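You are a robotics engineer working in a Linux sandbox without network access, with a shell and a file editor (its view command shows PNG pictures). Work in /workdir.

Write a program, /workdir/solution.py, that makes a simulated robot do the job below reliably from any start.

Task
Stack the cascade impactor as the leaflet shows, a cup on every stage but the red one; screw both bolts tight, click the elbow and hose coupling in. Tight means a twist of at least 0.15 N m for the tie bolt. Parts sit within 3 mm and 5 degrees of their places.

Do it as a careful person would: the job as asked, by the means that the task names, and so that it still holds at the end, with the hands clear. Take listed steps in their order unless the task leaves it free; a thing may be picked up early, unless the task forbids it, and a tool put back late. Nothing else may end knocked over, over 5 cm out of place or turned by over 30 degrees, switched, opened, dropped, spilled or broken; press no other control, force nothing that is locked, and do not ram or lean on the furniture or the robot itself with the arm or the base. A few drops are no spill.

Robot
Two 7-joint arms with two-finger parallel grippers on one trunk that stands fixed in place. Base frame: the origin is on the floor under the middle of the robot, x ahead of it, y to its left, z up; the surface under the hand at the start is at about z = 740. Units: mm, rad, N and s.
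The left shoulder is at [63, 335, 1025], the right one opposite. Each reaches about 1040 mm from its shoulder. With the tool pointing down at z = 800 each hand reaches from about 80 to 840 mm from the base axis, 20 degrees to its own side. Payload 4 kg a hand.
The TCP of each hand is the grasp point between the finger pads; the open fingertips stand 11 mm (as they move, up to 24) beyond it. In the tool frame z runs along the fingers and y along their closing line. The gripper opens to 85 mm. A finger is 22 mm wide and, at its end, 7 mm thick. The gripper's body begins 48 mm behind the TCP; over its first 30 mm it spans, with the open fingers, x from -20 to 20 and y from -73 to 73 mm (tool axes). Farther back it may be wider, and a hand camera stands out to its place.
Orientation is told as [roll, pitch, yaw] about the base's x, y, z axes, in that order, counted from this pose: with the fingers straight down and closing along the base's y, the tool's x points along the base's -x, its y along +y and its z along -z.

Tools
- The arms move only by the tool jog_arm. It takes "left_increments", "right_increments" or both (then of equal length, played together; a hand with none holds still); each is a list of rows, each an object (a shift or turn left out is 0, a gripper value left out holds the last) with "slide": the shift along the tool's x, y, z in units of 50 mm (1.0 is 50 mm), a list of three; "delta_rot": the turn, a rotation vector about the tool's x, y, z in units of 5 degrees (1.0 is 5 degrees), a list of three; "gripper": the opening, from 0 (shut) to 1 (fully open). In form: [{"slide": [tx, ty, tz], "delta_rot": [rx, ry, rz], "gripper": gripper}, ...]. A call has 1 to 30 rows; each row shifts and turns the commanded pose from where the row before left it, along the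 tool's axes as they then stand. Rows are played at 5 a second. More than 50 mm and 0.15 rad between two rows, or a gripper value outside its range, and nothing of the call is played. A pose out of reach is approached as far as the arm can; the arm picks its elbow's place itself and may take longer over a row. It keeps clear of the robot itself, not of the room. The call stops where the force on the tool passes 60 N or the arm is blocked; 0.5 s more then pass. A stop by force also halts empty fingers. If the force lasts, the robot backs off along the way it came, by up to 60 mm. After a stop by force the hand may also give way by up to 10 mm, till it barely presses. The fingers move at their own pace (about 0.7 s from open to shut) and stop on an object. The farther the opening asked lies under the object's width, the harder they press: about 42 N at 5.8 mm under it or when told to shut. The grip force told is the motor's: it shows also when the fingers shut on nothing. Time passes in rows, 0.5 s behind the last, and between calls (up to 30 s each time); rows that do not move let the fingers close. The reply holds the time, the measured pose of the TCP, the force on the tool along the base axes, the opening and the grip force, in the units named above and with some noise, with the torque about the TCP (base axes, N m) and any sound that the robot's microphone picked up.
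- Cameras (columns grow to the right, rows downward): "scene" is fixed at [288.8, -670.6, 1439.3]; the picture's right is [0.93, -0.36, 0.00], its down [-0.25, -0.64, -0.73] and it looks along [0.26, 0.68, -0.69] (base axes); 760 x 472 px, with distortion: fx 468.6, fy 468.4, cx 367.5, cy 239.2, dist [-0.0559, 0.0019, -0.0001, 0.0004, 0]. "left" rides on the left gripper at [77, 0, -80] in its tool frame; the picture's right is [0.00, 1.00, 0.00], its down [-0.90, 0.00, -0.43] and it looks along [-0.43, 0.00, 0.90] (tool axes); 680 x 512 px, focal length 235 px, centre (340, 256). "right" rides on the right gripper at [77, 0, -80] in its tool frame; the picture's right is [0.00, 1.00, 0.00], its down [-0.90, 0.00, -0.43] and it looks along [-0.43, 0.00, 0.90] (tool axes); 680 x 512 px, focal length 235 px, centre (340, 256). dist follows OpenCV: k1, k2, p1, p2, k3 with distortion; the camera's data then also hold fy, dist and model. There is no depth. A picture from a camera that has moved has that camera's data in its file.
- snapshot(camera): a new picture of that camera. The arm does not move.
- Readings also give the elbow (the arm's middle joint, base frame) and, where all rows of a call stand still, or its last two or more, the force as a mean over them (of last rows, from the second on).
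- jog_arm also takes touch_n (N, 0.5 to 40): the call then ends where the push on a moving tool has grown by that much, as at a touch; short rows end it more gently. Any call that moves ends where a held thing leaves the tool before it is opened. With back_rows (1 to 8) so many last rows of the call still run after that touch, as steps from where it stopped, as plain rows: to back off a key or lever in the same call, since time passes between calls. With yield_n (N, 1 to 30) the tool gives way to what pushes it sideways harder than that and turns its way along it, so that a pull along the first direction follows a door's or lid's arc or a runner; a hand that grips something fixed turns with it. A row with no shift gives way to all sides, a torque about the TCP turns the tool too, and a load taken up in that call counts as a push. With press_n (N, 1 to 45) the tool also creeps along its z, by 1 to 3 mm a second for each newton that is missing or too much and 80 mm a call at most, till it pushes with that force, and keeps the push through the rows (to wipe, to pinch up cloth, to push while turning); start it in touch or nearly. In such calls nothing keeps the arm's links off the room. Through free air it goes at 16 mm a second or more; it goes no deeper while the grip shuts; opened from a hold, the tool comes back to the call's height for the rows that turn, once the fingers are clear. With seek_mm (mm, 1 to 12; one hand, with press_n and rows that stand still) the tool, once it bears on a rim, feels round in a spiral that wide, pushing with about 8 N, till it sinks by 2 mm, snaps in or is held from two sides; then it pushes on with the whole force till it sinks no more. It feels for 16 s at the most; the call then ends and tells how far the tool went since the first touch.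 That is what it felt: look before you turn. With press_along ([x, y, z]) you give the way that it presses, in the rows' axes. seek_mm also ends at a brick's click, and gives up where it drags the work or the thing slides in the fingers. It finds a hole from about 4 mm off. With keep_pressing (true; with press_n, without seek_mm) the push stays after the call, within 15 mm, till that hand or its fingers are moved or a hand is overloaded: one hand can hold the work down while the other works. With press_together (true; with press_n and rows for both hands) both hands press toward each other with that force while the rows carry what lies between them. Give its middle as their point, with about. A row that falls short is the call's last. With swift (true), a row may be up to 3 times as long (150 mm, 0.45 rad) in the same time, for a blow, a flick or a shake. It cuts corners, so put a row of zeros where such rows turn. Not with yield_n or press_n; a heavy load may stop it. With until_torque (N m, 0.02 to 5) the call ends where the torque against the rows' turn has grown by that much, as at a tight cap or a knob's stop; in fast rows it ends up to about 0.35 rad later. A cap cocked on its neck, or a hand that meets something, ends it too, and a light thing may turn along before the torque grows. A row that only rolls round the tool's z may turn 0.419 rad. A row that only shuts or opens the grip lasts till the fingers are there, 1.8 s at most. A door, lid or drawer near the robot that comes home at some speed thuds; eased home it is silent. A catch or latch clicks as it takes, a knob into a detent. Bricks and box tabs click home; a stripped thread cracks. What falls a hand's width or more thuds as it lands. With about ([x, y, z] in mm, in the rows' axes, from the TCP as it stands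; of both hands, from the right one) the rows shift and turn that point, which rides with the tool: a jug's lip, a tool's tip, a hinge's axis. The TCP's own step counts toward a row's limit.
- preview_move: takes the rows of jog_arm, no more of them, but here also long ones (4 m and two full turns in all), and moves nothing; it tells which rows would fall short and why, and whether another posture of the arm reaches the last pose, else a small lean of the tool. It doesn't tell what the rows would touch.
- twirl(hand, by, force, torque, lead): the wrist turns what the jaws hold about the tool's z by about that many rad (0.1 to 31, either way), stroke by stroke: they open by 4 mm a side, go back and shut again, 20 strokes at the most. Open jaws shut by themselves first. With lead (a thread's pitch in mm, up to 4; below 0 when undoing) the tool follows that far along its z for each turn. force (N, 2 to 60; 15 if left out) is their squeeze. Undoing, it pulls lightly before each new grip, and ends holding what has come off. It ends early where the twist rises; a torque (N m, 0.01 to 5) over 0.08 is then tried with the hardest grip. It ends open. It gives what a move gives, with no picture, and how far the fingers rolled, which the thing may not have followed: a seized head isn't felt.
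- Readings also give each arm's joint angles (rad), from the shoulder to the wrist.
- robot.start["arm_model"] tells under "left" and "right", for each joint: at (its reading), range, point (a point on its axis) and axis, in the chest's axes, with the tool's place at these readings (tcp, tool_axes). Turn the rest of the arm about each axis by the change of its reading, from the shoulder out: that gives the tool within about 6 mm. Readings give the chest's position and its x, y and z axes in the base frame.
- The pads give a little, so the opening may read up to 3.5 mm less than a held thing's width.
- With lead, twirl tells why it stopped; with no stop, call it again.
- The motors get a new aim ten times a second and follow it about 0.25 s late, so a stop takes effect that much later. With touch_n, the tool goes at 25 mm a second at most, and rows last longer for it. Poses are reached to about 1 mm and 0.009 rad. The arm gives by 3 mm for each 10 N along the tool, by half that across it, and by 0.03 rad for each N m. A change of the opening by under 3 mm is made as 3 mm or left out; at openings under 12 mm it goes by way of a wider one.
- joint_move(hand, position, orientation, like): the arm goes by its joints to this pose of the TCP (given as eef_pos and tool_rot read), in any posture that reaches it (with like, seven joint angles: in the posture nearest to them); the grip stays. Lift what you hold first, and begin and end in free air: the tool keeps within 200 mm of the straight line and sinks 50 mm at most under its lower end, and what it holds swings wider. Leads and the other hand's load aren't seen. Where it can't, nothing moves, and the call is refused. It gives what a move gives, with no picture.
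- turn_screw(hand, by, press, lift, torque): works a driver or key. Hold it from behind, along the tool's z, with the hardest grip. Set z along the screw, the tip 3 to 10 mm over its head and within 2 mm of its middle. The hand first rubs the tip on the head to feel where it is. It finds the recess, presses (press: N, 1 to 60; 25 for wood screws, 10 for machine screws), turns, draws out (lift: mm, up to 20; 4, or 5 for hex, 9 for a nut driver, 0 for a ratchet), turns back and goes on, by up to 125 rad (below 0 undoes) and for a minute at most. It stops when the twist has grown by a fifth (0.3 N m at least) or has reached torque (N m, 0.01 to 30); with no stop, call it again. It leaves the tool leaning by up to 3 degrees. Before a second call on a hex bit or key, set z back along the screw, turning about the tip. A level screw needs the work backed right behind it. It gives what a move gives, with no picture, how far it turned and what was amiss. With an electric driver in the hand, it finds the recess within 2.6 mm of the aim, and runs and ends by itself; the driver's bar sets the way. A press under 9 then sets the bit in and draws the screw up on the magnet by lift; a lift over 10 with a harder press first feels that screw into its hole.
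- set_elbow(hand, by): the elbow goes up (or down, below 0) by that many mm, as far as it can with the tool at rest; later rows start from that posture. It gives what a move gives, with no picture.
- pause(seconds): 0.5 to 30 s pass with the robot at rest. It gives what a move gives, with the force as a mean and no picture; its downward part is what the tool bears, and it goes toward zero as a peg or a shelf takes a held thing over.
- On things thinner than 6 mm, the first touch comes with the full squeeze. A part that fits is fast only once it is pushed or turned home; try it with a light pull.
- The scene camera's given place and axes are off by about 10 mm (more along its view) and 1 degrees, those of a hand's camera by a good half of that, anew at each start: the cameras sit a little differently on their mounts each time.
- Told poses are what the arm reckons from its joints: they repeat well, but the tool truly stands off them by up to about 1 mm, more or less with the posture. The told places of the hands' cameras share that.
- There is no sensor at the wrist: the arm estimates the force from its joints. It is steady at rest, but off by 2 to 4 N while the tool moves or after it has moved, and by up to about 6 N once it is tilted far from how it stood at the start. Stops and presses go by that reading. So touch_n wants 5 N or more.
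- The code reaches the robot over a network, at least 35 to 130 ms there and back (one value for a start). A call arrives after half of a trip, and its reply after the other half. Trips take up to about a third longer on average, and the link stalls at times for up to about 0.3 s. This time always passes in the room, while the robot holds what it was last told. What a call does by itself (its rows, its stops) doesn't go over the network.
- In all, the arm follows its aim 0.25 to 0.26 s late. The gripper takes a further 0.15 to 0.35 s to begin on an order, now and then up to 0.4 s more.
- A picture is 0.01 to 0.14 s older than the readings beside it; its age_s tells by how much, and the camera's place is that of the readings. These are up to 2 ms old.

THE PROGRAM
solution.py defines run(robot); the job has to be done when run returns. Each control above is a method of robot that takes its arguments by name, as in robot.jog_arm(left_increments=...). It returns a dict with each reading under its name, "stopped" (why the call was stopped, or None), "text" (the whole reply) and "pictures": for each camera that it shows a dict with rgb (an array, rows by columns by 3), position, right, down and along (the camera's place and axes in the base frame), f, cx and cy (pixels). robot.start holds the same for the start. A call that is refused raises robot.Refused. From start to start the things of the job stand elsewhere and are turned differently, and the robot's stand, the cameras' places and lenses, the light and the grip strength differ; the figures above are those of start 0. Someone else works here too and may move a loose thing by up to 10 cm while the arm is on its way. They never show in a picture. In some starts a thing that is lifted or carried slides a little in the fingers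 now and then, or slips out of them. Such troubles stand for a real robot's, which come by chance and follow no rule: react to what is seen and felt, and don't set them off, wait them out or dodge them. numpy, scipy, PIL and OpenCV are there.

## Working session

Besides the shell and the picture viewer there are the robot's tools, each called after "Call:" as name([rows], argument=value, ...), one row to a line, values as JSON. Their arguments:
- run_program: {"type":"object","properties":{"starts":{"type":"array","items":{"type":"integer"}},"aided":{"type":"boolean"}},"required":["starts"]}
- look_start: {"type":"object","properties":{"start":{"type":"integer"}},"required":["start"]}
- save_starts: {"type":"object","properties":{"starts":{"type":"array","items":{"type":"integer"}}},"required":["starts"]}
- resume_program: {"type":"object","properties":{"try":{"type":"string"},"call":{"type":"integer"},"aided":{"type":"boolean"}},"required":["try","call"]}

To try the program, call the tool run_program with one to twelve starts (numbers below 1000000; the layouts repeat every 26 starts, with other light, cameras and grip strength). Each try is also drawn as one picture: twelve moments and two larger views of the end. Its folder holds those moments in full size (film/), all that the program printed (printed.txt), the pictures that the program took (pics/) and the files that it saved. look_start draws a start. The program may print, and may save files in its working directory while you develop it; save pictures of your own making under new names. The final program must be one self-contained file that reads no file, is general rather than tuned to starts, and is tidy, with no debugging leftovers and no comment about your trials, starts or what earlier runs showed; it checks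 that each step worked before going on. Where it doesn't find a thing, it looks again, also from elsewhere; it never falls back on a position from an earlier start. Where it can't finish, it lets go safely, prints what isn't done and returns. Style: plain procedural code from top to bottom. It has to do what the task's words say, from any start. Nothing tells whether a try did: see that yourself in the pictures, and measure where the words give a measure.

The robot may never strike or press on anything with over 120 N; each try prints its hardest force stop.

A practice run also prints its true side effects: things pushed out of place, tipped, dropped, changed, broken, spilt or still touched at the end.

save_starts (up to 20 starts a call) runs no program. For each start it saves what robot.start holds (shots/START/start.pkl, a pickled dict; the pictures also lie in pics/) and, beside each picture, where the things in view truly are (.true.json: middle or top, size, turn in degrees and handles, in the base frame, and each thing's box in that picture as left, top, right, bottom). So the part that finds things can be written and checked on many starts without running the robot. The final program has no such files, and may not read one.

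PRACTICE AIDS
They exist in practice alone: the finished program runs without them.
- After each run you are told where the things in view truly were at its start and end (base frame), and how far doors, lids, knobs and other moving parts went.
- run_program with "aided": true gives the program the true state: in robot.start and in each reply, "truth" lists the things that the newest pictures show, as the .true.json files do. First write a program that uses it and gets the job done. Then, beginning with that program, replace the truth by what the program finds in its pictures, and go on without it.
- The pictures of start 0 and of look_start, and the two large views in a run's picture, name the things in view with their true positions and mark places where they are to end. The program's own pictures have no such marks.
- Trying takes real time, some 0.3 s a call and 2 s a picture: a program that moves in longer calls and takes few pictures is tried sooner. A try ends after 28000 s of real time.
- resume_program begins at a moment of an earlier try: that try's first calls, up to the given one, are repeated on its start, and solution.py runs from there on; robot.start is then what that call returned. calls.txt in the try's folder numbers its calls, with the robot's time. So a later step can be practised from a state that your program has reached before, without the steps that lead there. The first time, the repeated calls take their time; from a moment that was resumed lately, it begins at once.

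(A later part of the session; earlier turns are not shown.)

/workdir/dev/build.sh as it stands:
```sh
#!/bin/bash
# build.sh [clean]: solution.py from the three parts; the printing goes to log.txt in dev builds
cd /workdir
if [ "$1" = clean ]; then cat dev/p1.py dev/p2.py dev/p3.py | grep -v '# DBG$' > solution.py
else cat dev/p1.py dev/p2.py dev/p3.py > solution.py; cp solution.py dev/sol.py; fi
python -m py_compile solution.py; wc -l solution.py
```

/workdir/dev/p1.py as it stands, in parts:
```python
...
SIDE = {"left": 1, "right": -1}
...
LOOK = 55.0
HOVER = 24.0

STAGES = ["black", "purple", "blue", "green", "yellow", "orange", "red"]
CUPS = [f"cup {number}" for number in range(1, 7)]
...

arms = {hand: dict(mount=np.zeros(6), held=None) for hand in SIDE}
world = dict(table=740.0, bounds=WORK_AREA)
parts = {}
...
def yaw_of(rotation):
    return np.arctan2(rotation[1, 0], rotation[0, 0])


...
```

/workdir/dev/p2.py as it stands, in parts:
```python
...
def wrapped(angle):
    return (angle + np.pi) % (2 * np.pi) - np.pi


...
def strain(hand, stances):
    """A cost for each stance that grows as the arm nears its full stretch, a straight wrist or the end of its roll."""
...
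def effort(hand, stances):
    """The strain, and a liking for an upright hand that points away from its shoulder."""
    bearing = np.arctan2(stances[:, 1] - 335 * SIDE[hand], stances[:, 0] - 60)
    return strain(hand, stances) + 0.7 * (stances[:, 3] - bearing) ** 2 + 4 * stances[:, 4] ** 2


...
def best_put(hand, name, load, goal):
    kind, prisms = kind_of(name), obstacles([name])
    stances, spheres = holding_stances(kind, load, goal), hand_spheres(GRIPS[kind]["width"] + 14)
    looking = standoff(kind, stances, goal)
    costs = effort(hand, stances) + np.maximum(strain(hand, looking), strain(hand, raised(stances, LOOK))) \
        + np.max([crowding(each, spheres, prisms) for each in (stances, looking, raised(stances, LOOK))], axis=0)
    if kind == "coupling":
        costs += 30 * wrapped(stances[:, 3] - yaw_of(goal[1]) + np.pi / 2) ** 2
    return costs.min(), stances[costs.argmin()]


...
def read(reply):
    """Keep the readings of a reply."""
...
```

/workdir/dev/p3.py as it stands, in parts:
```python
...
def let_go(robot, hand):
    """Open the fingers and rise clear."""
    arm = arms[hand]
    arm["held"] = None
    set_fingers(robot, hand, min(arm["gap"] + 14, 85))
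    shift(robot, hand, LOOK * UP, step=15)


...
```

```bash
cd /workdir/dev; python - <<'E'
s=open('p2.py').read()
s=s.replace('''    return strain(hand, stances) + 0.7 * (stances[:, 3] - bearing) ** 2 + 4 * stances[:, 4] ** 2
''','''    crossing = np.maximum(-SIDE[hand] * stances[:, 1] - 60, 0) * np.maximum(700 - stances[:, 0], 0)
    return strain(hand, stances) + 0.7 * (stances[:, 3] - bearing) ** 2 + 4 * stances[:, 4] ** 2 + (crossing / 6000) ** 2
''').replace("and a liking for an upright hand that points away from its shoulder.","and a liking for an upright hand that points away from its shoulder and keeps off the other arm.")
s=s.replace('''    if kind == "coupling":
        costs += 30 * wrapped(stances[:, 3] - yaw_of(goal[1]) + np.pi / 2) ** 2
''','''    if kind in CLEAR_VIEW:
        costs += 40 * np.maximum(np.abs(wrapped(stances[:, 3] - yaw_of(goal[1]) - CLEAR_VIEW[kind])) - 0.4, 0) ** 2
''')
s=s.replace('GRIPS[kind]["width"] + 14','GRIPS[kind]["width"] + RELEASE')
open('p2.py','w').write(s)
s=open('p3.py').read()
s=s.replace('arm["gap"] + 14','arm["gap"] + RELEASE')
open('p3.py','w').write(s)
s=open('p1.py').read()
s=s.replace("HOVER = 24.0\n","HOVER = 24.0\nRELEASE = 11.0\n").replace("low=174","low=176")
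s=s.replace('''
arms = {''','''
# Headings, from the base's own, in which the camera sees past the stack to a post or the socket.
CLEAR_VIEW = {"bolt": 0.0, "coupling": -np.pi / 2}

arms = {''',1)
open('p1.py','w').write(s)
E
./build.sh; export OMP_NUM_THREADS=1 OPENBLAS_NUM_THREADS=1; (python t4.py 0 1 2 3 4 5 >/tmp/a.txt 2>&1 & python t4.py 6 7 8 9 10 11 >/tmp/b.txt 2>&1; wait); cat /tmp/a.txt /tmp/b.txt | cut -c1-420
```

```text
1211 solution.py
0 14 cone:l 1(1) h-19>-30 t20; bolt 1:l 11(9) h-45>-30 t30 tw l0.0; bolt 2:r 9(9) h15>30 t15 tw r0.0; elbow:r 2(1) h-15>-0 t20; coupling:r 16(10) h-75>-105 t-25
1 14 cone:r 1(0) h16>30 t15; bolt 1:r 10(9) h50>-30 t20 tw r0.0; bolt 2:r 9(9) h5>30 t15 tw r0.0; elbow:r 1(0) h5>-0 t15; coupling:r 15(10) h80>-105 t-25
2 13 cup 6:r 14(8) h30>45 t20; cone:l 1(1) h-50>10 t15; bolt 1:r 13(11) h56>-15 t30 tw l0.0; bolt 2:r 9(9) h11>30 t15 tw r0.0; elbow:r 2(1) h-4>-0 t20; coupling:r 16(10) h101>-105 t-25
3 14 cone:l 1(1) h-14>-40 t20; bolt 1:r 12(10) h48>-15 t25 tw l0.0; bolt 2:r 9(9) h3>30 t15 tw r0.0; elbow:r 2(1) h3>-0 t15; coupling:r 16(10) h93>-105 t-25
4 14 cup 6:r 24(14) h45>15 t15; cone:l 2(1) h2>-40 t25; bolt 1:r 11(10) h-29>-15 t25 tw r6.0; bolt 2:r 9(9) h1>30 t15 tw r0.0; elbow:r 2(1) h16>0 t20; coupling:r 15(10) h-89>-105 t-25
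5 13 cone:l 1(1) h-4>-50 t20; bolt 1:r 11(9) h-37>-30 t20 tw r0.0; bolt 2:r 9(9) h8>30 t15 tw r0.0; elbow:r 2(0) h8>-0 t15; coupling:r 16(10) h98>-105 t-25
6 15 cone:l 1(1) h-33>-30 t20; bolt 1:r 10(9) h48>-30 t20 tw r0.0; bolt 2:r 9(9) h3>30 t15 tw r0.0; elbow:r 1(0) h3>-0 t15; coupling:r 15(10) h78>-105 t-25
7 11 cone:l 1(0) h-32>-30 t15; bolt 1:r 11(10) h56>-15 t25 tw l0.0; bolt 2:r 9(9) h11>30 t15 tw r0.0; elbow:r 2(1) h-4>-0 t15; coupling:r 16(10) h-94>-105 t-25
8 14 cone:r 3(1) h48>-20 t25; bolt 1:l 11(9) h-44>-30 t30 tw l0.0; bolt 2:r 9(9) h16>30 t15 tw r0.0; elbow:r 2(1) h1>-0 t20; coupling:r 16(10) h-74>-105 t-25
9 13 cone:l 1(0) h-70>-0 t10; bolt 1:l 10(9) h-57>-30 t20 tw l0.0; bolt 2:r 9(9) h18>30 t15 tw r0.0; elbow:r 4(1) h3>-0 t20; coupling:r 15(10) h63>-105 t-25
10 13 cone:l 1(0) h-12>-30 t15; bolt 1:r 11(10) h27>-15 t25 tw l0.0; bolt 2:r 9(9) h12>30 t15 tw r0.0; elbow:r 2(1) h-33>-0 t15; coupling:r 15(10) h57>-105 t-25
11 15 cone:l 1(1) h1>-60 t20; bolt 1:r 10(9) h49>-30 t20 tw r0.0; bolt 2:r 9(9) h4>30 t15 tw r0.0; elbow:r 1(0) h4>0 t15; coupling:r 15(10) h-56>-90 t-25
```

Call:
run_program(starts=[0], aided=true)

```text
start 0: the program ran to its end; ended at 819 s after 359 calls; force stops 0; side effects: none; picture: runs/017_start0/film.png
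truly, at the start (base frame, mm): black filter stage middle [802.0, 222.0, 753.0], turned -153.0 degrees; collection cup middle [471.0, -368.0, 746.0], turned -164.0 degrees; purple jet stage middle [684.0, 184.0, 753.0], turned -98.0 degrees; collection cup middle [802.0, -50.0, 746.0], turned 172.0 degrees; blue jet stage middle [632.0, 387.0, 753.0], turned 108.0 degrees; collection cup middle [555.0, -257.0, 746.0], turned 165.0 degrees; green jet stage middle [539.0, 198.0, 753.0], turned 76.0 degrees; collection cup middle [612.0, -385.0, 746.0], turned 117.0 degrees; yellow jet stage middle [525.0, 305.0, 753.0], turned 61.0 degrees; collection cup middle [521.0, -127.0, 746.0], turned -109.0 degrees; orange jet stage middle [546.0, 450.0, 753.0], turned -78.0 degrees; collection cup middle [464.0, -51.0, 746.0], turned -79.0 degrees; red jet stage middle [498.0, 75.0, 753.0], turned -58.0 degrees; inlet cone middle [777.0, 61.0, 769.0], turned 101.0 degrees; tie bolt middle [720.0, -111.0, 838.0], turned -105.0 degrees; tie bolt middle [704.0, -168.0, 838.0], turned -105.0 degrees
truly, at the end (base frame, mm): black filter stage middle [651.0, 30.0, 782.0], turned 133.0 degrees; purple jet stage middle [651.0, 29.0, 802.0], turned -113.0 degrees; blue jet stage middle [652.0, 29.0, 821.0], turned 93.0 degrees; green jet stage middle [652.0, 29.0, 840.0], turned 76.0 degrees; yellow jet stage middle [652.0, 28.0, 859.0], turned 76.0 degrees; orange jet stage middle [651.0, 29.0, 878.0], turned -124.0 degrees; red jet stage middle [651.0, 29.0, 897.0], turned -58.0 degrees; inlet cone middle [650.0, 29.0, 932.0], turned 90.0 degrees; tie bolt middle [650.0, 76.0, 857.0], turned 101.0 degrees; tie bolt middle [650.0, -16.0, 861.0], turned -90.0 degrees; throat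 elbow middle [664.0, -272.0, 808.0], turned -105.0 degrees; hose coupling middle [689.0, -222.0, 795.0], turned -105.0 degrees; basket tube middle [650.0, -500.0, 787.0], turned -90.0 degrees; parts holder middle [697.0, -193.0, 762.0], turned -105.0 degrees; top plate middle [520.0, -590.0, 753.0], turned -78.0 degrees
 cone r=0.58 moved [0.1 0.5 0. ] yaw -0.3 | true err [-0.3 -0.3 -0. ] tilt 0 yaw 90.0
    slot miss [-0.1  0.7  0.4]
    slot miss [ 0.4 -0.2 -0.2]
    miss [ 0.  -0.2 -0. ] end [ 0.2 -0.  -3. ] free [-1.2  0.   0.6]
    sight bolt 1 r=0.83 moved [-0.   0.7 -1.4] yaw -0.0 | true err [-0.  -0.7  0.6] tilt 0 yaw -101.0
bolt 2 t=670.4 right cost 7.1 at [ 701. -170.  947.] [15. 15.]
    sight bolt 2 r=0.64 moved [-0.7 -0.4  0. ] yaw 0.0 | true err [-0.4 -1.2 -0. ] tilt 0 yaw -105.0
    miss [-0.6  0.1 -0.1] end [ 0.5 -0.2  0.4] free [-2.2  0.4  0.4]
    gap 24.8 q [ 0.1   0.75 -0.29  1.13  0.24  1.03 -0.13]
  put cost 6.8 at [647. -19. 971.] [30. 15.]
    load steady* r=0.59 [-0.3  0.2 -0. ] [ 0.  -0.2  0. ] | true err [ 0.3 -0.3  0.1] tilt 0 yaw -90.0
    load slid r=0.60 [-0.3  0.3 -2. ] [ 0.1  0.1 -0. ] | true err [-0.1 -0.6 -1.9] tilt 0 yaw -90.0
    sight base r=0.49 moved [0.8 1.1 0. ] yaw 0.3 
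    sight cone r=0.56 moved [-2.2 -4.   0. ] yaw 1.8 | true err [ 0.5 -0.3 -0. ] tilt 0 yaw 92.0
    slot miss [-0.2 -0.4 -0. ]
    slot miss [-0.5  0.3 -0.2]
    miss [-0.1 -0.7  0.3] end [-0.2 -0.6 -0.1] touch [-1.6 -0.8 -0.6]
    sight bolt 2 r=0.65 moved [-0.7 -0.5 -0.7] yaw -0.0 | true err [-0.2 -0.9 -0.7] tilt 0 yaw -90.0
tighten bolt 1 t=706.5 left [650.  75. 971.] [-23.8   0. ]
    resync right [-0.5 -1.4 -3.1] 0.008
    sight bolt 1 r=0.60 moved [ 1.4 -0.2  0. ] yaw -0.0 | true err [ 1.4 -0.9  2. ] tilt 0 yaw -101.0
    miss [ 0.5 -0.8  0.2] end [-0.1  0.7 -0.4] free [-1.  -1.9 -0.4]
    twirl 15.359 6 None [-1.5  0.4 -1.3] [0.06, -0.35, 0.04] [ 0.27  0.93 -0.46  0.7   0.36  1.57  2.65]
    twirl 0.0 0 the grip shut on nothing [-0.5 -1.3  3.7] [0.12, -0.59, -0.03] [ 0.44  0.89  0.1   0.69 -0.07  1.56 -0.31]
    twirl 0.0 0 the jaws are shut, and hold nothing [-0.3 -1.   3.4] [0.13, -0.61, -0.04] [ 0.44  0.89  0.1   0.69 -0.07  1.56 -0.31]
    twirl 0.0 0 the jaws are shut, and hold nothing [-0.3 -1.   3.4] [0.13, -0.63, -0.03] [ 0.44  0.89  0.1   0.69 -0.07  1.56 -0.31]
    twirl 0.0 0 the jaws are shut, and hold nothing [-0.3 -1.   3.4] [0.11, -0.6, -0.04] [ 0.44  0.89  0.1   0.69 -0.07  1.56 -0.31]
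    twirl 0.0 0 the jaws are shut, and hold nothing [-0.3 -1.   3.4] [0.12, -0.6, -0.04] [ 0.44  0.89  0.1   0.69 -0.07  1.56 -0.31]
    twirl 0.0 0 the jaws are shut, and hold nothing [-0.3 -1.   3.4] [0.14, -0.63, -0.04] [ 0.44  0.89  0.1   0.69 -0.07  1.56 -0.31]
Stopped: bolt 1 did not get tight. Not done: tighten bolt 1, tighten bolt 2, elbow, coupling.
```

```bash
cd /workdir; cat runs/017_start0/printed.txt | cut -c1-200 | head -175
```

```text
tables [740.2 739.8] base [650.7  29.4 740. ] -0.1
black t=53.0 left cost 4.7 at [801. 222. 766.] [-15.  15.]
    sight black r=0.03 moved [-5.3 -2.5  0. ] yaw 0.0 
black t=85.6 left cost 4.4 at [761. 267. 765.] [0. 5.]
    sight black r=0.46 moved [-0.4  0.2  0. ] yaw 0.0 | true err [-0.3 -0.4 -0.5] tilt 0 yaw -152.0
    miss [ 0.4 -0.  -0.1] end [ 0.3 -0.   0.5] free [-2.3 -0.4 -0.6]
    gap 55.8 q [ 0.34  1.23  0.77  0.82 -0.76  1.21  0.22]
  put cost 4.1 at [651.  30. 796.] [-75.   5.]
    load steady r=0.38 [ 0.8  0.1 -0.2] [0. 0. 0.] | true err [ 0.1 -0.1  0.1] tilt 0 yaw 132.0
    load slid* r=0.47 [ 2.2  0.1 -1.8] [ 0.  -4.5 -0. ] | true err [-0.   0.3 -1.5] tilt 0 yaw 132.0
    sight base r=0.60 moved [-0.8  0.8  0. ] yaw -0.0 
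  put cost 3.7 at [650.  31. 797.] [-75.  10.]
    load steady* r=0.45 [-0.3  0.1 -0. ] [ 0. -0.  0.] | true err [ 0.   0.5 -1.9] tilt 4 yaw 132.0
    load slid r=0.45 [-0.3  0.1 -0.1] [-0.  -0.1  0. ] | true err [ 0.   0.6 -1.9] tilt 4 yaw 132.0
    sight base r=0.58 moved [-0.1 -0.1  0. ] yaw 0.0 
    miss [ 0.4  0.6 -0. ]    resync left [ 1.2 -0.3 -2. ] 0.007
 end [-0.3 -0.4 -0.6] free [-1.5 -1.2  3.7]
    resync left [-1.3 -0.5  2.5] 0.004
    sight black r=0.46 moved [-0.3  0.1 -2.7] yaw -0.0 | true err [-0.5  1.2 -3.2] tilt 0 yaw 133.0
cup 6 t=116.9 left cost 11.9 at [798. -46. 771.] [-45.  30.]
    sight cup 6 r=0.53 moved [-1.1  0.2  0. ] yaw 0.0 | true err [-0.7 -0.   0.5] tilt 0 yaw 172.0
    miss [ 0.2 -0.3  0.2] end [-0.1 -0.4 -0.2] free [-1.6  0.1  0.3]
    gap 37.7 q [ 0.55  1.24  0.47  0.78 -0.88  0.79  0.82]
  put cost 8.5 at [648.  36. 820.] [-75.  30.]
    load steady* r=0.57 [-0.7  0.1  0. ] [ 0.  -0.1 -0. ] | true err [-0.5  0.  -0.2] tilt 0 yaw 142.0
    load slid r=0.59 [-0.5  0.1  0.1] [ 0.  -1.6 -0. ] | true err [-0.6  0.  -0.1] tilt 0 yaw 142.0
    sight black r=0.40 moved [ 0.3 -1.4  0. ] yaw -0.0 | true err [-0.2 -0.1 -0.5] tilt 0 yaw 133.0
    miss [-0.6 -0.1 -0.3]    resync left [ 2.4 -0.4 -2.6] 0.002
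 end [ 0.5 -0.6  0.8] free [-1.7 -0.3  3.8]
    resync left [-1.3  0.5  2.8] 0.004
    sight cup 6 r=0.60 moved [0.2 0.  3. ] yaw -0.0 | true err [-0.  -0.1  2.9] tilt 0 yaw 142.0
cup 6 does not sit in its place; trying again
cup 6 t=151.5 right cost 11.3 at [646.  27. 823.] [30. 20.]
    sight cup 6 r=0.63 moved [ 1.2 -0.2  0. ] yaw -0.0 | true err [ 1.2 -0.3  2.9] tilt 0 yaw 142.0
    miss [ 0.2 -0.2 -0.3] end [ 0.1  0.4 -0.4] free [-3.3 -0.7 -1.5]
    gap 37.7 q [ 0.53  0.88 -0.03  1.3   0.06  0.61 -0.06]
  put cost 17.3 at [647.  26. 820.] [45. 20.]
    load steady* r=0.47 [-0.2  0.2 -0. ] [-0.  0. -0.] | true err [ 0.9 -0.2  2.5] tilt 0 yaw 157.0
    load slid r=0.52 [ 0.4  0.4 -2.2] [-0.  -1.2  0. ] | true err [ 0.7 -0.6  0.4] tilt 0 yaw 157.0
    sight black r=0.49 moved [ 0.9 -0.3  0. ] yaw -0.0 | true err [ 0.7 -0.5 -0.5] tilt 0 yaw 133.0
    miss [0.3 0.1 0. ] end [1.2 0.5 2.8] touch [-2.4  2.   0. ]
cup 6 did not go into its place; trying again
  put cost 15.5 at [648.  26. 820.] [45. 20.]
    load steady* r=0.49 [ 0.3 -0.1 -0. ] [ 0.  0. -0.] | true err [ 0.7 -0.7  2.4] tilt 0 yaw 157.0
    load slid r=0.52 [ 0.7  0.  -1.5] [-0.  -0.8  0. ] | true err [ 0.5 -1.   0.9] tilt 0 yaw 157.0
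    sight black r=0.48 moved [0.3 0.4 0. ] yaw -0.0 | true err [ 0.1 -0.1 -0.5] tilt 0 yaw 133.0
    miss [-0.2 -0.4 -0.4] end [0.8 0.6 2.8] touch [-0.9  1.3 -0.2]
    sight cup 6 r=0.65 moved [0.4 0.7 1.9] yaw -0.0 | true err [ 0.4 -0.4  1.9] tilt 0 yaw 157.0
purple t=196.4 left cost 5.8 at [684. 184. 765.] [-30.   5.]
    resync right [0.2 1.4 3.4] 0.012
    sight purple r=0.57 moved [-0.8  0.4  0. ] yaw 0.0 | true err [-0.2  0.3 -0.5] tilt 0 yaw -98.0
    miss [-0.2 -0.7  0.2] end [-0.1  0.5  0. ] free [-0.8 -1.4 -0.6]
    gap 56.1 q [ 0.43  1.03  0.47  1.18 -0.53  0.96  0.64]
  put cost 5.6 at [650.  30. 814.] [-45.   5.]
    load steady* r=0.50 [-0.2  0.  -0. ] [ 0.  -0.3  0. ] | true err [-0.5  0.1 -0.5] tilt 0 yaw -113.0
    load slid r=0.55 [ 0.4  0.  -0.5] [-0.  -1.7  0. ] | true err [-0.7  0.3 -1. ] tilt 0 yaw -113.0
    sight black r=0.55 moved [-0.3  1.1  0. ] yaw -0.0 | true err [-0.3  0.  -0.5] tilt 0 yaw 133.0
    miss [-0.   0.1 -0.1]    resync left [ 1.  -0.4 -3.1] 0.003
 end [ 0.5  0.  -0.1] free [-1.4 -2.   3.4]
    resync left [-1.3  1.   2.9] 0.003
    sight purple r=0.62 moved [-0.1  0.6 -1.9] yaw -0.0 | true err [-0.4  0.6 -2.4] tilt 0 yaw -113.0
cup 3 t=230.4 right cost 9.8 at [ 611. -381.  770.] [-60.  20.]
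    sight cup 3 r=0.59 moved [-0.1 -0.1  0. ] yaw 0.0 | true err [ 0.6 -0.2  0.5] tilt 0 yaw 117.0
    resync right [1.5 1.3 0.4] 0.01
    miss [ 0.3 -0.5  0.5] end [-0.1  0.1 -0.7] free [-0.5 -0.2  0.8]
    gap 38.1 q [ 0.32  0.85  0.38  1.67  0.07  0.51 -1.19]
  put cost 25.6 at [647.  28. 839.] [29. 20.]
    load steady* r=0.57 [0.2 0.1 0.1] [-0.  -0.1  0. ] | true err [ 0.1 -1.1 -0.1] tilt 1 yaw -153.0
    load slid r=0.60 [0.1 0.2 0.7] [ 0.  -0.8  0. ] | true err [ 0.2 -1.1  0.5] tilt 1 yaw -153.0
    sight purple r=0.65 moved [ 0.8 -1.3  0. ] yaw -0.0 | true err [ 0.4 -0.7 -0.5] tilt 0 yaw -113.0
    miss [-0.6  0.1  0. ]    resync right [ 1.  -0.2 -4.5] 0.008
 end [1.1 0.3 0.7] free [-3.4 -0.1  5.1]
    resync right [-2.1  0.4  3.7] 0.002
    sight cup 3 r=0.65 moved [1.2 0.1 1.9] yaw -0.0 | true err [ 0.6 -0.6  1.9] tilt 0 yaw -153.0
blue t=268.9 left cost 5.9 at [631. 386. 765.] [0. 5.]
    sight blue r=0.60 moved [-0.8  0.2  0. ] yaw 0.0 | true err [-0.5 -0.4 -0.5] tilt 0 yaw 108.0
    miss [ 0.  -0.5 -0.1] end [ 0.1  0.2 -0.3] free [-0.6 -0.9 -0.9]
    gap 55.8 q [ 0.19  0.93  0.54  1.48 -0.62  0.82  0.57]
  put cost 6.0 at [651.  29. 833.] [-15.   5.]
    load steady* r=0.60 [ 0.1  0.  -0.1] [-0.   0.5  0. ] | true err [-0.3  0.2  0.1] tilt 0 yaw 93.0
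    load slid r=0.65 [-0.1  0.  -0.2] [0.  1.5 0. ] | true err [-0.3  0.2  0. ] tilt 0 yaw 93.0
    sight purple r=0.54 moved [-0.3  0.5  0. ] yaw -0.0 | true err [-0.9 -0.2 -0.5] tilt 0 yaw -113.0
    miss [-0.1 -0.3  0.6]    resync left [ 0.7  1.2 -3.8] 0.008
 end [ 0.5 -0.3 -0. ] free [-3.6 -1.2  4.6]
    resync left [-0.4 -0.3  4. ] 0.004
    sight blue r=0.67 moved [-0.2 -0.1 -1.8] yaw -0.0 | true err [-1.1 -0.3 -2.4] tilt 0 yaw 93.0
cup 4 t=304.6 right cost 10.1 at [ 554. -254.  770.] [-60.  20.]
    sight cup 4 r=0.65 moved [-0.  0.  0.] yaw 0.0 | true err [ 0.9 -0.6  0.5] tilt 0 yaw 165.0
    miss [-0.4  0.2 -0.5] end [0.  0.2 0.4] free [-2.7 -0.2  0.7]
    gap 36.7 q [ 0.5   0.79  0.22  1.78  0.37  0.56 -1.71]
  put cost 7.9 at [647.  28. 858.] [30. 20.]
    load steady* r=0.58 [0.  0.2 0.1] [-0.  -0.1 -0. ] | true err [ 0.  -0.3  0.2] tilt 0 yaw -105.0
    load slid r=0.61 [0.  0.3 0.6] [ 0.  -0.8  0. ] | true err [ 0.1 -0.3  0.7] tilt 0 yaw -105.0
    sight blue r=0.63 moved [ 1.2 -0.6  0. ] yaw -0.0 | true err [ 0.2 -0.9 -0.5] tilt 0 yaw 93.0
    miss [ 0.3 -0.9  0.6]    resync right [ 2.5  0.2 -4.4] 0.008
 end [0.1 0.7 0.5] free [-3.   0.7  4.5]
    resync right [-1.3  0.1  3.7] 0.001
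    sight cup 4 r=0.67 moved [-0.1  0.5  1.9] yaw -0.0 | true err [ 0.1 -0.4  0.9] tilt 0 yaw -105.0
green t=341.2 left cost 6.0 at [539. 198. 765.] [-30.   5.]
    sight green r=0.59 moved [-1.   0.6  0. ] yaw 0.0 | true err [-0.3  0.1 -0.5] tilt 0 yaw 76.0
    miss [ 0.5 -0.2  0.2] end [-0.5 -0.5 -0.5] free [-1.  -0.3 -0.2]
    gap 55.8 q [ 0.5   0.78  0.38  1.78 -0.53  0.6   0.74]
  put cost 5.9 at [651.  30. 852.] [-30.   5.]
    load steady* r=0.54 [-0.4  0.1 -0.1] [-0.  -0.2  0. ] | true err [-0.5 -0.4 -0.2] tilt 0 yaw 76.0
    load slid r=0.57 [ 0.2  0.1 -0.7] [-0.  -1.3  0. ] | true err [-0.8 -0.1 -0.8] tilt 0 yaw 76.0
    sight blue r=0.54 moved [-0.2  0.8  0. ] yaw -0.0 | true err [-0.1 -0.1 -0.5] tilt 0 yaw 93.0
    miss [ 0.  -0.2 -0. ]    resync left [ 0.8 -0.2 -3.6] 0.004
 end [ 0.4 -0.6  0.2] free [-2.3 -1.8  3.1]
    resync left [-0.4 -0.2  3.1] 0.002
    sight green r=0.62 moved [-0.7  0.1 -1.6] yaw -0.0 | true err [-0.8 -0.  -2.1] tilt 0 yaw 76.0
cup 5 t=374.6 right cost 10.0 at [ 522. -131.  770.] [90. 20.]
    sight cup 5 r=0.58 moved [-0.8 -1.   0. ] yaw 0.0 | true err [ 0.  -0.7  0.5] tilt 0 yaw -109.0
    miss [ 0.3  0.4 -0.4] end [-0.1 -0.2  0. ] free [-1.8  2.5 -1.2]
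    gap 37.1 q [-0.22  0.92 -0.68  1.76  0.36  0.54  1.05]
  put cost 8.4 at [647.  28. 877.] [30. 20.]
    resync right [1.8 1.4 0. ] 0.006
    load steady* r=0.55 [-0.3  0.3  0. ] [-0.  -0.1  0. ] | true err [ 0.3 -0.5  0.7] tilt 0 yaw -169.0
    load slid r=0.56 [-0.3  0.4  0.3] [-0.  -0.9  0. ] | true err [ 0.4 -0.5  0.9] tilt 0 yaw -169.0
    sight green r=0.65 moved [ 1.2 -1.3  0. ] yaw -0.0 | true err [ 0.4 -1.3 -0.5] tilt 0 yaw 76.0
    miss [-0.2  0.1  0.3]    resync right [ 1.1 -0.5 -2.8] 0.004
 end [0.6 0.5 0.9] free [-2.5  0.4  4.5]
    resync right [-1.6  1.1  3.5] 0.002
    sight cup 5 r=0.62 moved [0.7 0.5 1.6] yaw -0.0 | true err [ 0.1 -0.9  0.6] tilt 0 yaw -169.0
yellow t=411.0 left cost 6.4 at [525. 305. 765.] [-45.   5.]
    sight yellow r=0.62 moved [-0.8  0.1  0. ] yaw 0.0 | true err [-0.2 -0.2 -0.5] tilt 0 yaw 61.0
    miss [ 0.1  0.1 -0.6] end [ 0.2 -0.6  0.1] free [-2.  -0.8 -1. ]
    gap 55.8 q [ 0.23  0.74  0.33  1.87 -0.54  0.56  1.25]
  put cost 5.8 at [651.  29. 871.] [-30.   5.]
    load steady* r=0.66 [ 1.  -0.1  0. ] [ 0.  -0.5 -0. ] | true err [-0.2 -0.  -0.1] tilt 0 yaw 76.0
    load slid r=0.70 [ 1.5 -0.2 -0.3] [ 0.  -1.9 -0. ] | true err [-0.4  0.1 -0.4] tilt 0 yaw 76.0
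    sight green r=0.55 moved [-0.   1.2  0. ] yaw -0.0 | true err [ 0.4 -0.2 -0.5] tilt 0 yaw 76.0
    miss [ 0.3  0.1 -0.3]    resync left [-0.1 -0.7 -2. ] 0.008
 end [0.6 0.2 0.2] free [-1.8 -1.2  5. ]
    resync left [-1.5  0.5  3.1] 0.0
    sight yellow r=0.62 moved [ 0.1  0.3 -0.5] yaw -0.0 | true err [-0.6  0.2 -1. ] tilt 0 yaw 76.0
cup 1 t=445.2 right cost 10.7 at [ 472. -363.  770.] [-90.  20.]
    resync left [ 1.9 -1.2 -0.2] 0.007
    sight cup 1 r=0.65 moved [-0.2 -0.3  0. ] yaw 0.0 | true err [0.7 0.2 0.5] tilt 0 yaw -164.0
    miss [ 0.3 -0.1  0.3] end [ 0.6 -0.2 -0.7] free [-1.1  1.8 -1.2]
    gap 36.7 q [ 0.42  0.74  0.36  1.96  0.22  0.53 -1.9 ]
  put cost 31.0 at [649.  28. 895.] [30. 20.]
    load steady* r=0.61 [0.1 0.1 0.1] [-0.  -0.1  0. ] | true err [ 0.6 -0.6  0.3] tilt 0 yaw -45.0
    load slid r=0.62 [0.2 0.1 0.3] [ 0.  -0.9  0. ] | true err [ 0.6 -0.6  0.5] tilt 0 yaw -45.0
    sight yellow r=0.65 moved [ 0.8 -0.8  0. ] yaw -0.0 | true err [ 0.3 -0.6 -0.5] tilt 0 yaw 76.0
    miss [ 0.4 -0.1 -0.1] end [-0.1 -0.2  0.8] touch [-1.5  0.7  0.4]
    sight cup 1 r=0.61 moved [1.6 0.4 5.2] yaw -0.0 | true err [ 1.9 -0.2  4.2] tilt 0 yaw -45.0
cup 1 does not sit in its place; trying again
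cup 1 t=485.0 right cost 11.4 at [651.  28. 901.] [30. 20.]
    sight cup 1 r=0.60 moved [-0.2  0.   0. ] yaw -0.0 | true err [ 1.6 -0.2  4.2] tilt 0 yaw -45.0
    miss [0.4 0.8 0. ] end [ 0.5 -0.7 -0.3] free [-2.9  0.  -0.5]
    gap 36.7 q [ 0.35  0.83 -0.39  1.2   0.42  0.83 -0.29]
  put cost 10.4 at [650.  27. 896.] [30. 20.]
    load steady r=0.41 [ 0.1 -0.  -0.1] [ 0.   0.1 -0. ] | true err [ 1.6 -0.3  4.3] tilt 0 yaw -44.0
    load slid* r=0.64 [ 1.   0.2 -3.7] [-0. -1.  0.] | true err [ 1.  -0.8  0.7] tilt 0 yaw -44.0
    sight yellow r=0.67 moved [ 0.5 -0.6  0. ] yaw -0.0 | true err [ 0.8 -1.2 -0.5] tilt 0 yaw 76.0
    miss [-0.1  0.2 -0. ] end [0.4 0.5 1.8] touch [-3.2  0.1 -0.1]
    sight cup 1 r=0.62 moved [0.1 0.5 2.1] yaw -0.0 | true err [ 0.8 -0.7  1.1] tilt 0 yaw -44.0
orange t=510.4 left cost 6.2 at [546. 450. 765.] [15.  5.]
    resync right [-0.9  0.1  2.4] 0.006
    sight orange r=0.65 moved [-0.5  0.2  0. ] yaw 0.0 | true err [-0.1  0.1 -0.5] tilt 0 yaw -78.0
    miss [0.5 0.4 0.2] end [-0.4 -0.3  0.2] free [-0.7 -2.1 -1. ]
    gap 56.1 q [ 0.14  0.83  0.59  1.78 -0.72  0.66  0.59]
  put cost 5.6 at [653.  29. 890.] [-30.   5.]
    load steady* r=0.63 [-0.4  0.  -0. ] [ 0.  -0.6 -0. ] | true err [-0.3 -0.3  0.3] tilt 1 yaw -123.0
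    load slid r=0.69 [ 0.2  0.  -0.4] [ 0.  -1.9 -0. ] | true err [-0.6 -0.2 -0.1] tilt 1 yaw -123.0
    sight yellow r=0.54 moved [-0.2  0.9  0. ] yaw -0.0 | true err [ 0.6 -0.3 -0.5] tilt 0 yaw 76.0
    miss [-0.  -0.2  0. ]    resync left [ 0.4 -0.4 -2.2] 0.006
 end [ 0.3 -0.3 -0.2] free [-0.5  0.   4.2]
    resync left [-0.8 -0.3  2.7] 0.002
    sight orange r=0.63 moved [-0.7  0.4 -0.9] yaw -0.0 | true err [-0.2  0.1 -1.4] tilt 0 yaw -123.0
cup 2 t=546.0 left cost 9.8 at [461. -53. 770.] [15. 20.]
    sight cup 2 r=0.56 moved [-1.1 -0.1  0. ] yaw 0.0 | true err [ 0.4 -0.7  0.5] tilt 0 yaw -79.0
    miss [-0.3  0.3  0.3] end [ 0.2 -0.5 -0.1] free [-0.5 -2.  -0.8]
    gap 38.1 q [ 1.4   0.96  0.79  1.66 -0.54  0.62 -0.75]
  put cost 8.4 at [649.  32. 915.] [-30.  20.]
```

View /workdir/runs/017_start0/film.png

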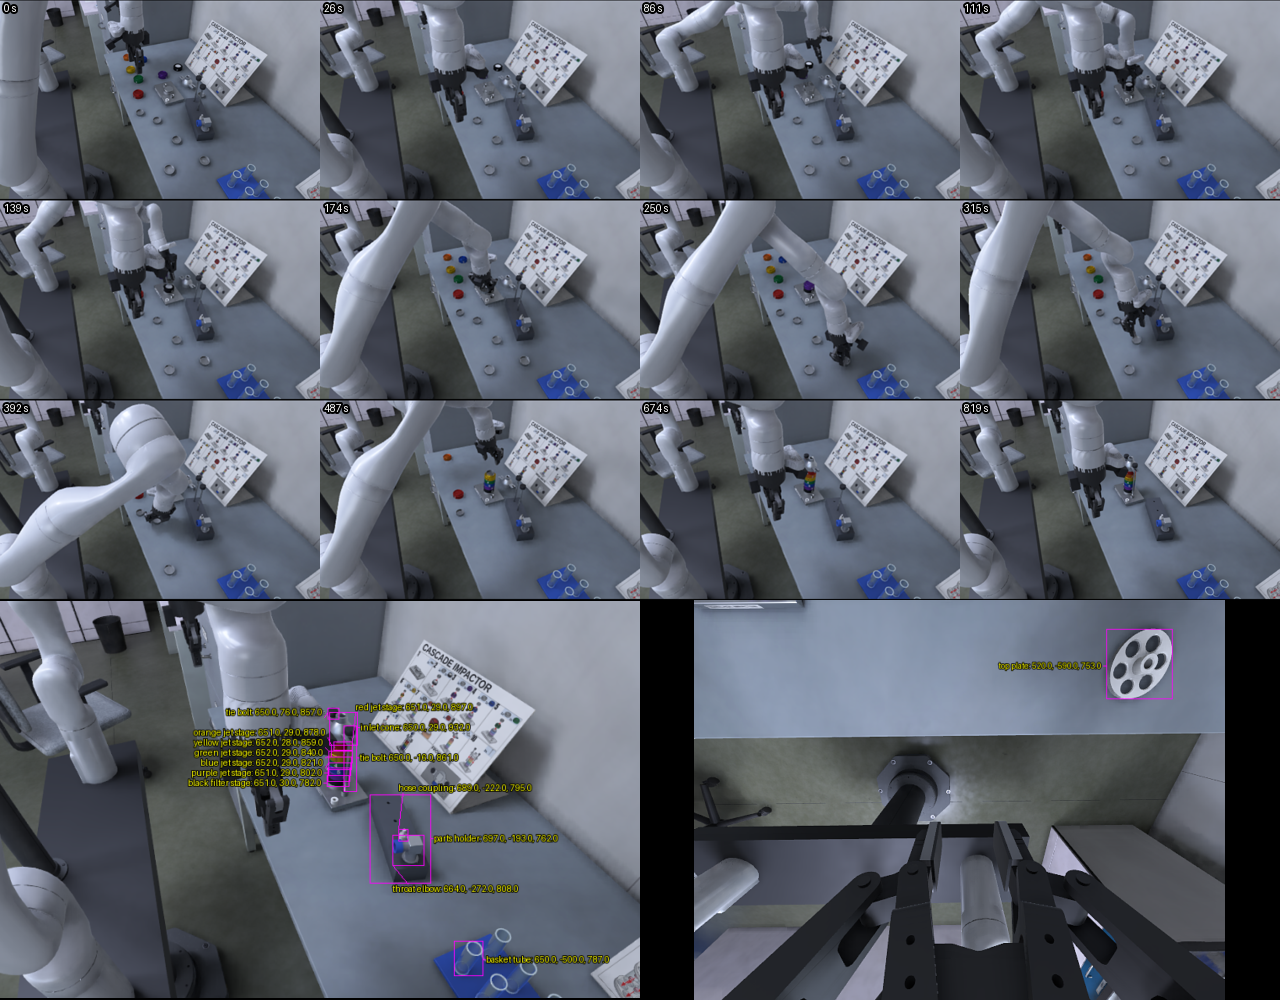

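```bash
cd /workdir; cat runs/017_start0/printed.txt | cut -c1-200 | sed -n 176,225p; tail -22 runs/017_start0/calls.txt | cut -c1-250; ls runs/017_start0/pics | grep png | tr '\n' ' '; ls -la --time-style=full-iso runs/017_start0 | head
```

```text
    load steady* r=0.48 [ 0.3 -0.1  0. ] [-0.  -0.1 -0. ] | true err [-0.3 -0.2  0.2] tilt 0 yaw -124.0
    load slid r=0.49 [ 0.3 -0.   0.3] [ 0.  -2.3 -0. ] | true err [-0.1 -0.4  0.5] tilt 0 yaw -124.0
    sight orange r=0.59 moved [ 0.9 -0.3  0. ] yaw -0.0 | true err [ 0.7 -0.2 -0.5] tilt 0 yaw -123.0
    miss [ 0.4 -0.2  0.1]    resync left [ 2.3 -0.5 -2.4] 0.003
 end [ 0.5 -0.2  0.5] free [-2.7  0.6  2.6]
    resync left [-1.2  0.4  3.4] 0.002
    sight cup 2 r=0.52 moved [ 0.6 -0.5  1. ] yaw -0.0 | true err [ 0.3 -0.7  0. ] tilt 0 yaw -124.0
red t=575.9 left cost 5.8 at [497.  76. 765.] [-30.   5.]
    sight red r=0.61 moved [-0.7  0.4  0. ] yaw 0.0 | true err [-0.7  0.6 -0.5] tilt 0 yaw -58.0
    miss [-0.4 -0.4  0. ] end [-0.2  0.3 -0.5] free [-0.1 -1.5 -1. ]
    gap 55.8 q [ 0.74  0.78  0.33  1.76 -0.43  0.58  0.37]
  put cost 5.9 at [653.  30. 908.] [-30.   5.]
    load steady* r=0.55 [-0.2 -0.2 -0.1] [ 0.  -0.3  0. ] | true err [-0.6 -0.2 -0.4] tilt 0 yaw -58.0
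    load slid r=0.60 [ 0.5 -0.2 -0.7] [ 0.  -1.6  0. ] | true err [-1.  0. -1.] tilt 0 yaw -58.0
    sight orange r=0.58 moved [0.3 0.3 0. ] yaw -0.0 | true err [ 0.   0.  -0.5] tilt 0 yaw -123.0
    miss [0.4 0.2 0.5]    resync left [ 0.5  0.2 -3.6] 0.004
 end [ 0.6 -0.5  0.2] free [-0.9 -1.1  2.4]
    resync left [-1.  -0.   3.3] 0.002
    sight red r=0.62 moved [-0.4 -0.1 -1.4] yaw -0.0 | true err [-1.4 -0.1 -1.9] tilt 0 yaw -58.0
cone t=604.1 left cost 1.2 at [773.  62. 811.] [-19.  20.]
    sight cone r=0.68 moved [-0.6  0.   0. ] yaw 0.6 | true err [-0.1 -0.5 -0. ] tilt 0 yaw 101.0
    miss [0.5 0.1 0.3] end [ 0.3  0.4 -0.5] free [-1.8 -1.4  0.4]
    gap 27.9 q [ 0.52  1.08  0.42  0.94 -0.47  0.84  0.21]
  put cost 0.5 at [650.  32. 974.] [-30.  20.]
    load steady* r=0.54 [ 0.2 -0.1 -0. ] [ 0.  -0.2 -0.2] | true err [-0.2 -0.1  0.1] tilt 0 yaw 89.0
    load slid r=0.55 [ 0.3 -0.1 -0.1] [ 0.  -0.5 -0.2] | true err [-0.2 -0.1  0.1] tilt 0 yaw 89.0
    sight red r=0.55 moved [ 0.8 -0.4  0. ] yaw -0.0 | true err [-0.6 -0.4 -0.5] tilt 0 yaw -58.0
    miss [ 0.1  0.  -0.3]    resync left [ 1.3 -0.  -1.8] 0.005
 end [ 0.3 -0.3 -0. ] free [-2.3 -0.9  2.7]
    resync left [-1.4 -0.8  2.5] 0.0
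    sight cone r=0.69 moved [-0.2 -0.2 -1.9] yaw -0.3 | true err [-0.7 -0.7 -1.9] tilt 0 yaw 90.0
bolt 1 t=634.2 left cost 8.9 at [ 715. -106.  947.] [-45.  30.]
    sight bolt 1 r=0.82 moved [-0.9 -0.2  0. ] yaw 0.0 | true err [-0.8 -0.1 -0. ] tilt 0 yaw -105.0
    miss [0.4 0.7 0.3] end [ 0.4 -0.4 -0.2] free [-1.3  0.4 -0.4]
    gap 24.8 q [ 0.65  0.9   0.28  0.91 -0.45  0.87  0.47]
  put cost 7.7 at [644.  79. 970.] [-30.  30.]
    load steady r=0.65 [ 0.6 -0.  -0. ] [-0.1 -0.3 -0. ] | true err [-0.4 -0.4 -0.4] tilt 0 yaw -90.0
    load slid* r=0.86 [26.   0.   0.2] [-0.  -8.1 -0. ] | true err [-11.4   5.9  -1.1] tilt 0 yaw -90.0
    sight base r=0.50 moved [ 0.1 -2.3  0. ] yaw 0.0 
    sight cone r=0.52 moved [ 0.4 -0.2  0. ] yaw 0.6 | true err [-0.4 -0.8 -0. ] tilt 0 yaw 90.0
  put cost 15.0 at [644.  80. 971.] [-45.  38.]
    load steady* r=0.82 [ 0.1 -0.   0. ] [0. 0. 0.] | true err [-9.3  8.9 -2.4] tilt 8 yaw -105.0
    load slid r=0.82 [ 2.9 -0.   0.1] [ 0.  -0.9 -0. ] | true err [-10.3   9.9  -2.3] tilt 8 yaw -105.0
    sight base r=0.43 moved [-0.2  0.8  0. ] yaw -0.2 
    sight cone r=0.58 moved [0.1 0.5 0. ] yaw -0.3 | true err [-0.3 -0.3 -0. ] tilt 0 yaw 90.0
    slot miss [-0.1  0.7  0.4]
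    slot miss [ 0.4 -0.2 -0.2]
    miss [ 0.  -0.2 -0. ] end [ 0.2 -0.  -3. ] free [-1.2  0.   0.6]
    sight bolt 1 r=0.83 moved [-0.   0.7 -1.4] yaw -0.0 | true err [-0.  -0.7  0.6] tilt 0 yaw -101.0
bolt 2 t=670.4 right cost 7.1 at [ 701. -170.  947.] [15. 15.]
338 704.2 s jog_arm
339 706.5 s jog_arm
340 706.6 s snapshot
341 710.0 s jog_arm
342 710.9 s set_elbow
343 714.4 s jog_arm
344 714.5 s snapshot
345 716.6 s jog_arm
346 718.2 s jog_arm
347 720.6 s jog_arm
348 784.1 s twirl
349 799.2 s twirl
350 801.3 s twirl
351 803.4 s twirl
352 805.5 s twirl
353 807.6 s twirl
354 809.7 s twirl
355 811.7 s jog_arm
356 813.7 s jog_arm
357 815.3 s jog_arm
358 818.4 s jog_arm
359 819.3 s set_elbow
000_left.png 000_right.png 000_scene.png 014_left.png 016_left.png 019_left.png 021_left.png 026_right.png 029_right.png 031_right.png 034_right.png 040_left.png 042_left.png 052_left.png 054_left.png 062_left.png 064_left.png 073_left.png 081_left.png 088_right.png 097_right.png 104_right.png 111_right.png 115_left.png 124_left.png 130_left.png 135_right.png 143_right.png 150_right.png 154_left.png 162_left.png 169_left.png 174_right.png 181_right.png 188_right.png 192_left.png 200_left.png 207_left.png 211_right.png 219_right.png 225_right.png 230_left.png 237_left.png 244_left.png 248_right.png 256_right.png 262_right.png 267_right.png 274_right.png 280_right.png 285_left.png 292_left.png 299_left.png 301_left.png 308_left.png 315_left.png 317_left.png 324_left.png 331_left.png 333_left.png 340_left.png 346_left.png 349_left.png 356_left.png 358_left.png 366_left.png 371_right.png 378_right.png 386_right.png 391_left.png total 1524
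drwxr-xr-x  4 agent agent    4096 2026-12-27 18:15:15.841708662 +0000 .
drwxr-xr-x 28 agent agent    4096 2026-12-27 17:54:01.445765894 +0000 ..
-rw-r--r--  1 agent agent    7120 1970-01-01 00:00:00.000000000 +0000 calls.txt
drwxr-xr-x  2 agent agent    4096 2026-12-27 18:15:15.781708665 +0000 film
-rw-r--r--  1 agent agent 1451665 1970-01-01 00:00:00.000000000 +0000 film.png
drwxr-xr-x  2 agent agent    4096 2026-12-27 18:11:34.088446105 +0000 pics
-rw-r--r--  1 agent agent   18485 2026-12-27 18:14:23.397711017 +0000 printed.txt
-rw-r--r--  1 agent agent   60785 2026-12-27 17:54:01.453671181 +0000 solution.py
```

```bash
cd /workdir; ls -la --time-style=full-iso runs/017_start0/pics | grep png | awk '{print $7,$9}' | cut -c1-8,19- | awk 'NR%6==0' | tr '\n' ' '; python - <<'E'
import cv2,numpy as np
ims=[]
for n in ('346_left','349_left','378_right','356_left'):
    im=cv2.imread(f'runs/017_start0/pics/{n}.png')[130:370,220:460]
    ims.append(cv2.resize(im,None,fx=2.7,fy=2.7,interpolation=cv2.INTER_CUBIC))
cv2.imwrite('view/a.png',np.vstack([np.hstack(ims[:2]),np.hstack(ims[2:])]))
E
```

```text
00:00:00 019_left.png 00:00:00 040_left.png 00:00:00 073_left.png 00:00:00 115_left.png 00:00:00 154_left.png 00:00:00 192_left.png 00:00:00 230_left.png 00:00:00 267_right.png 00:00:00 301_left.png 00:00:00 333_left.png 00:00:00 366_left.png 
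```

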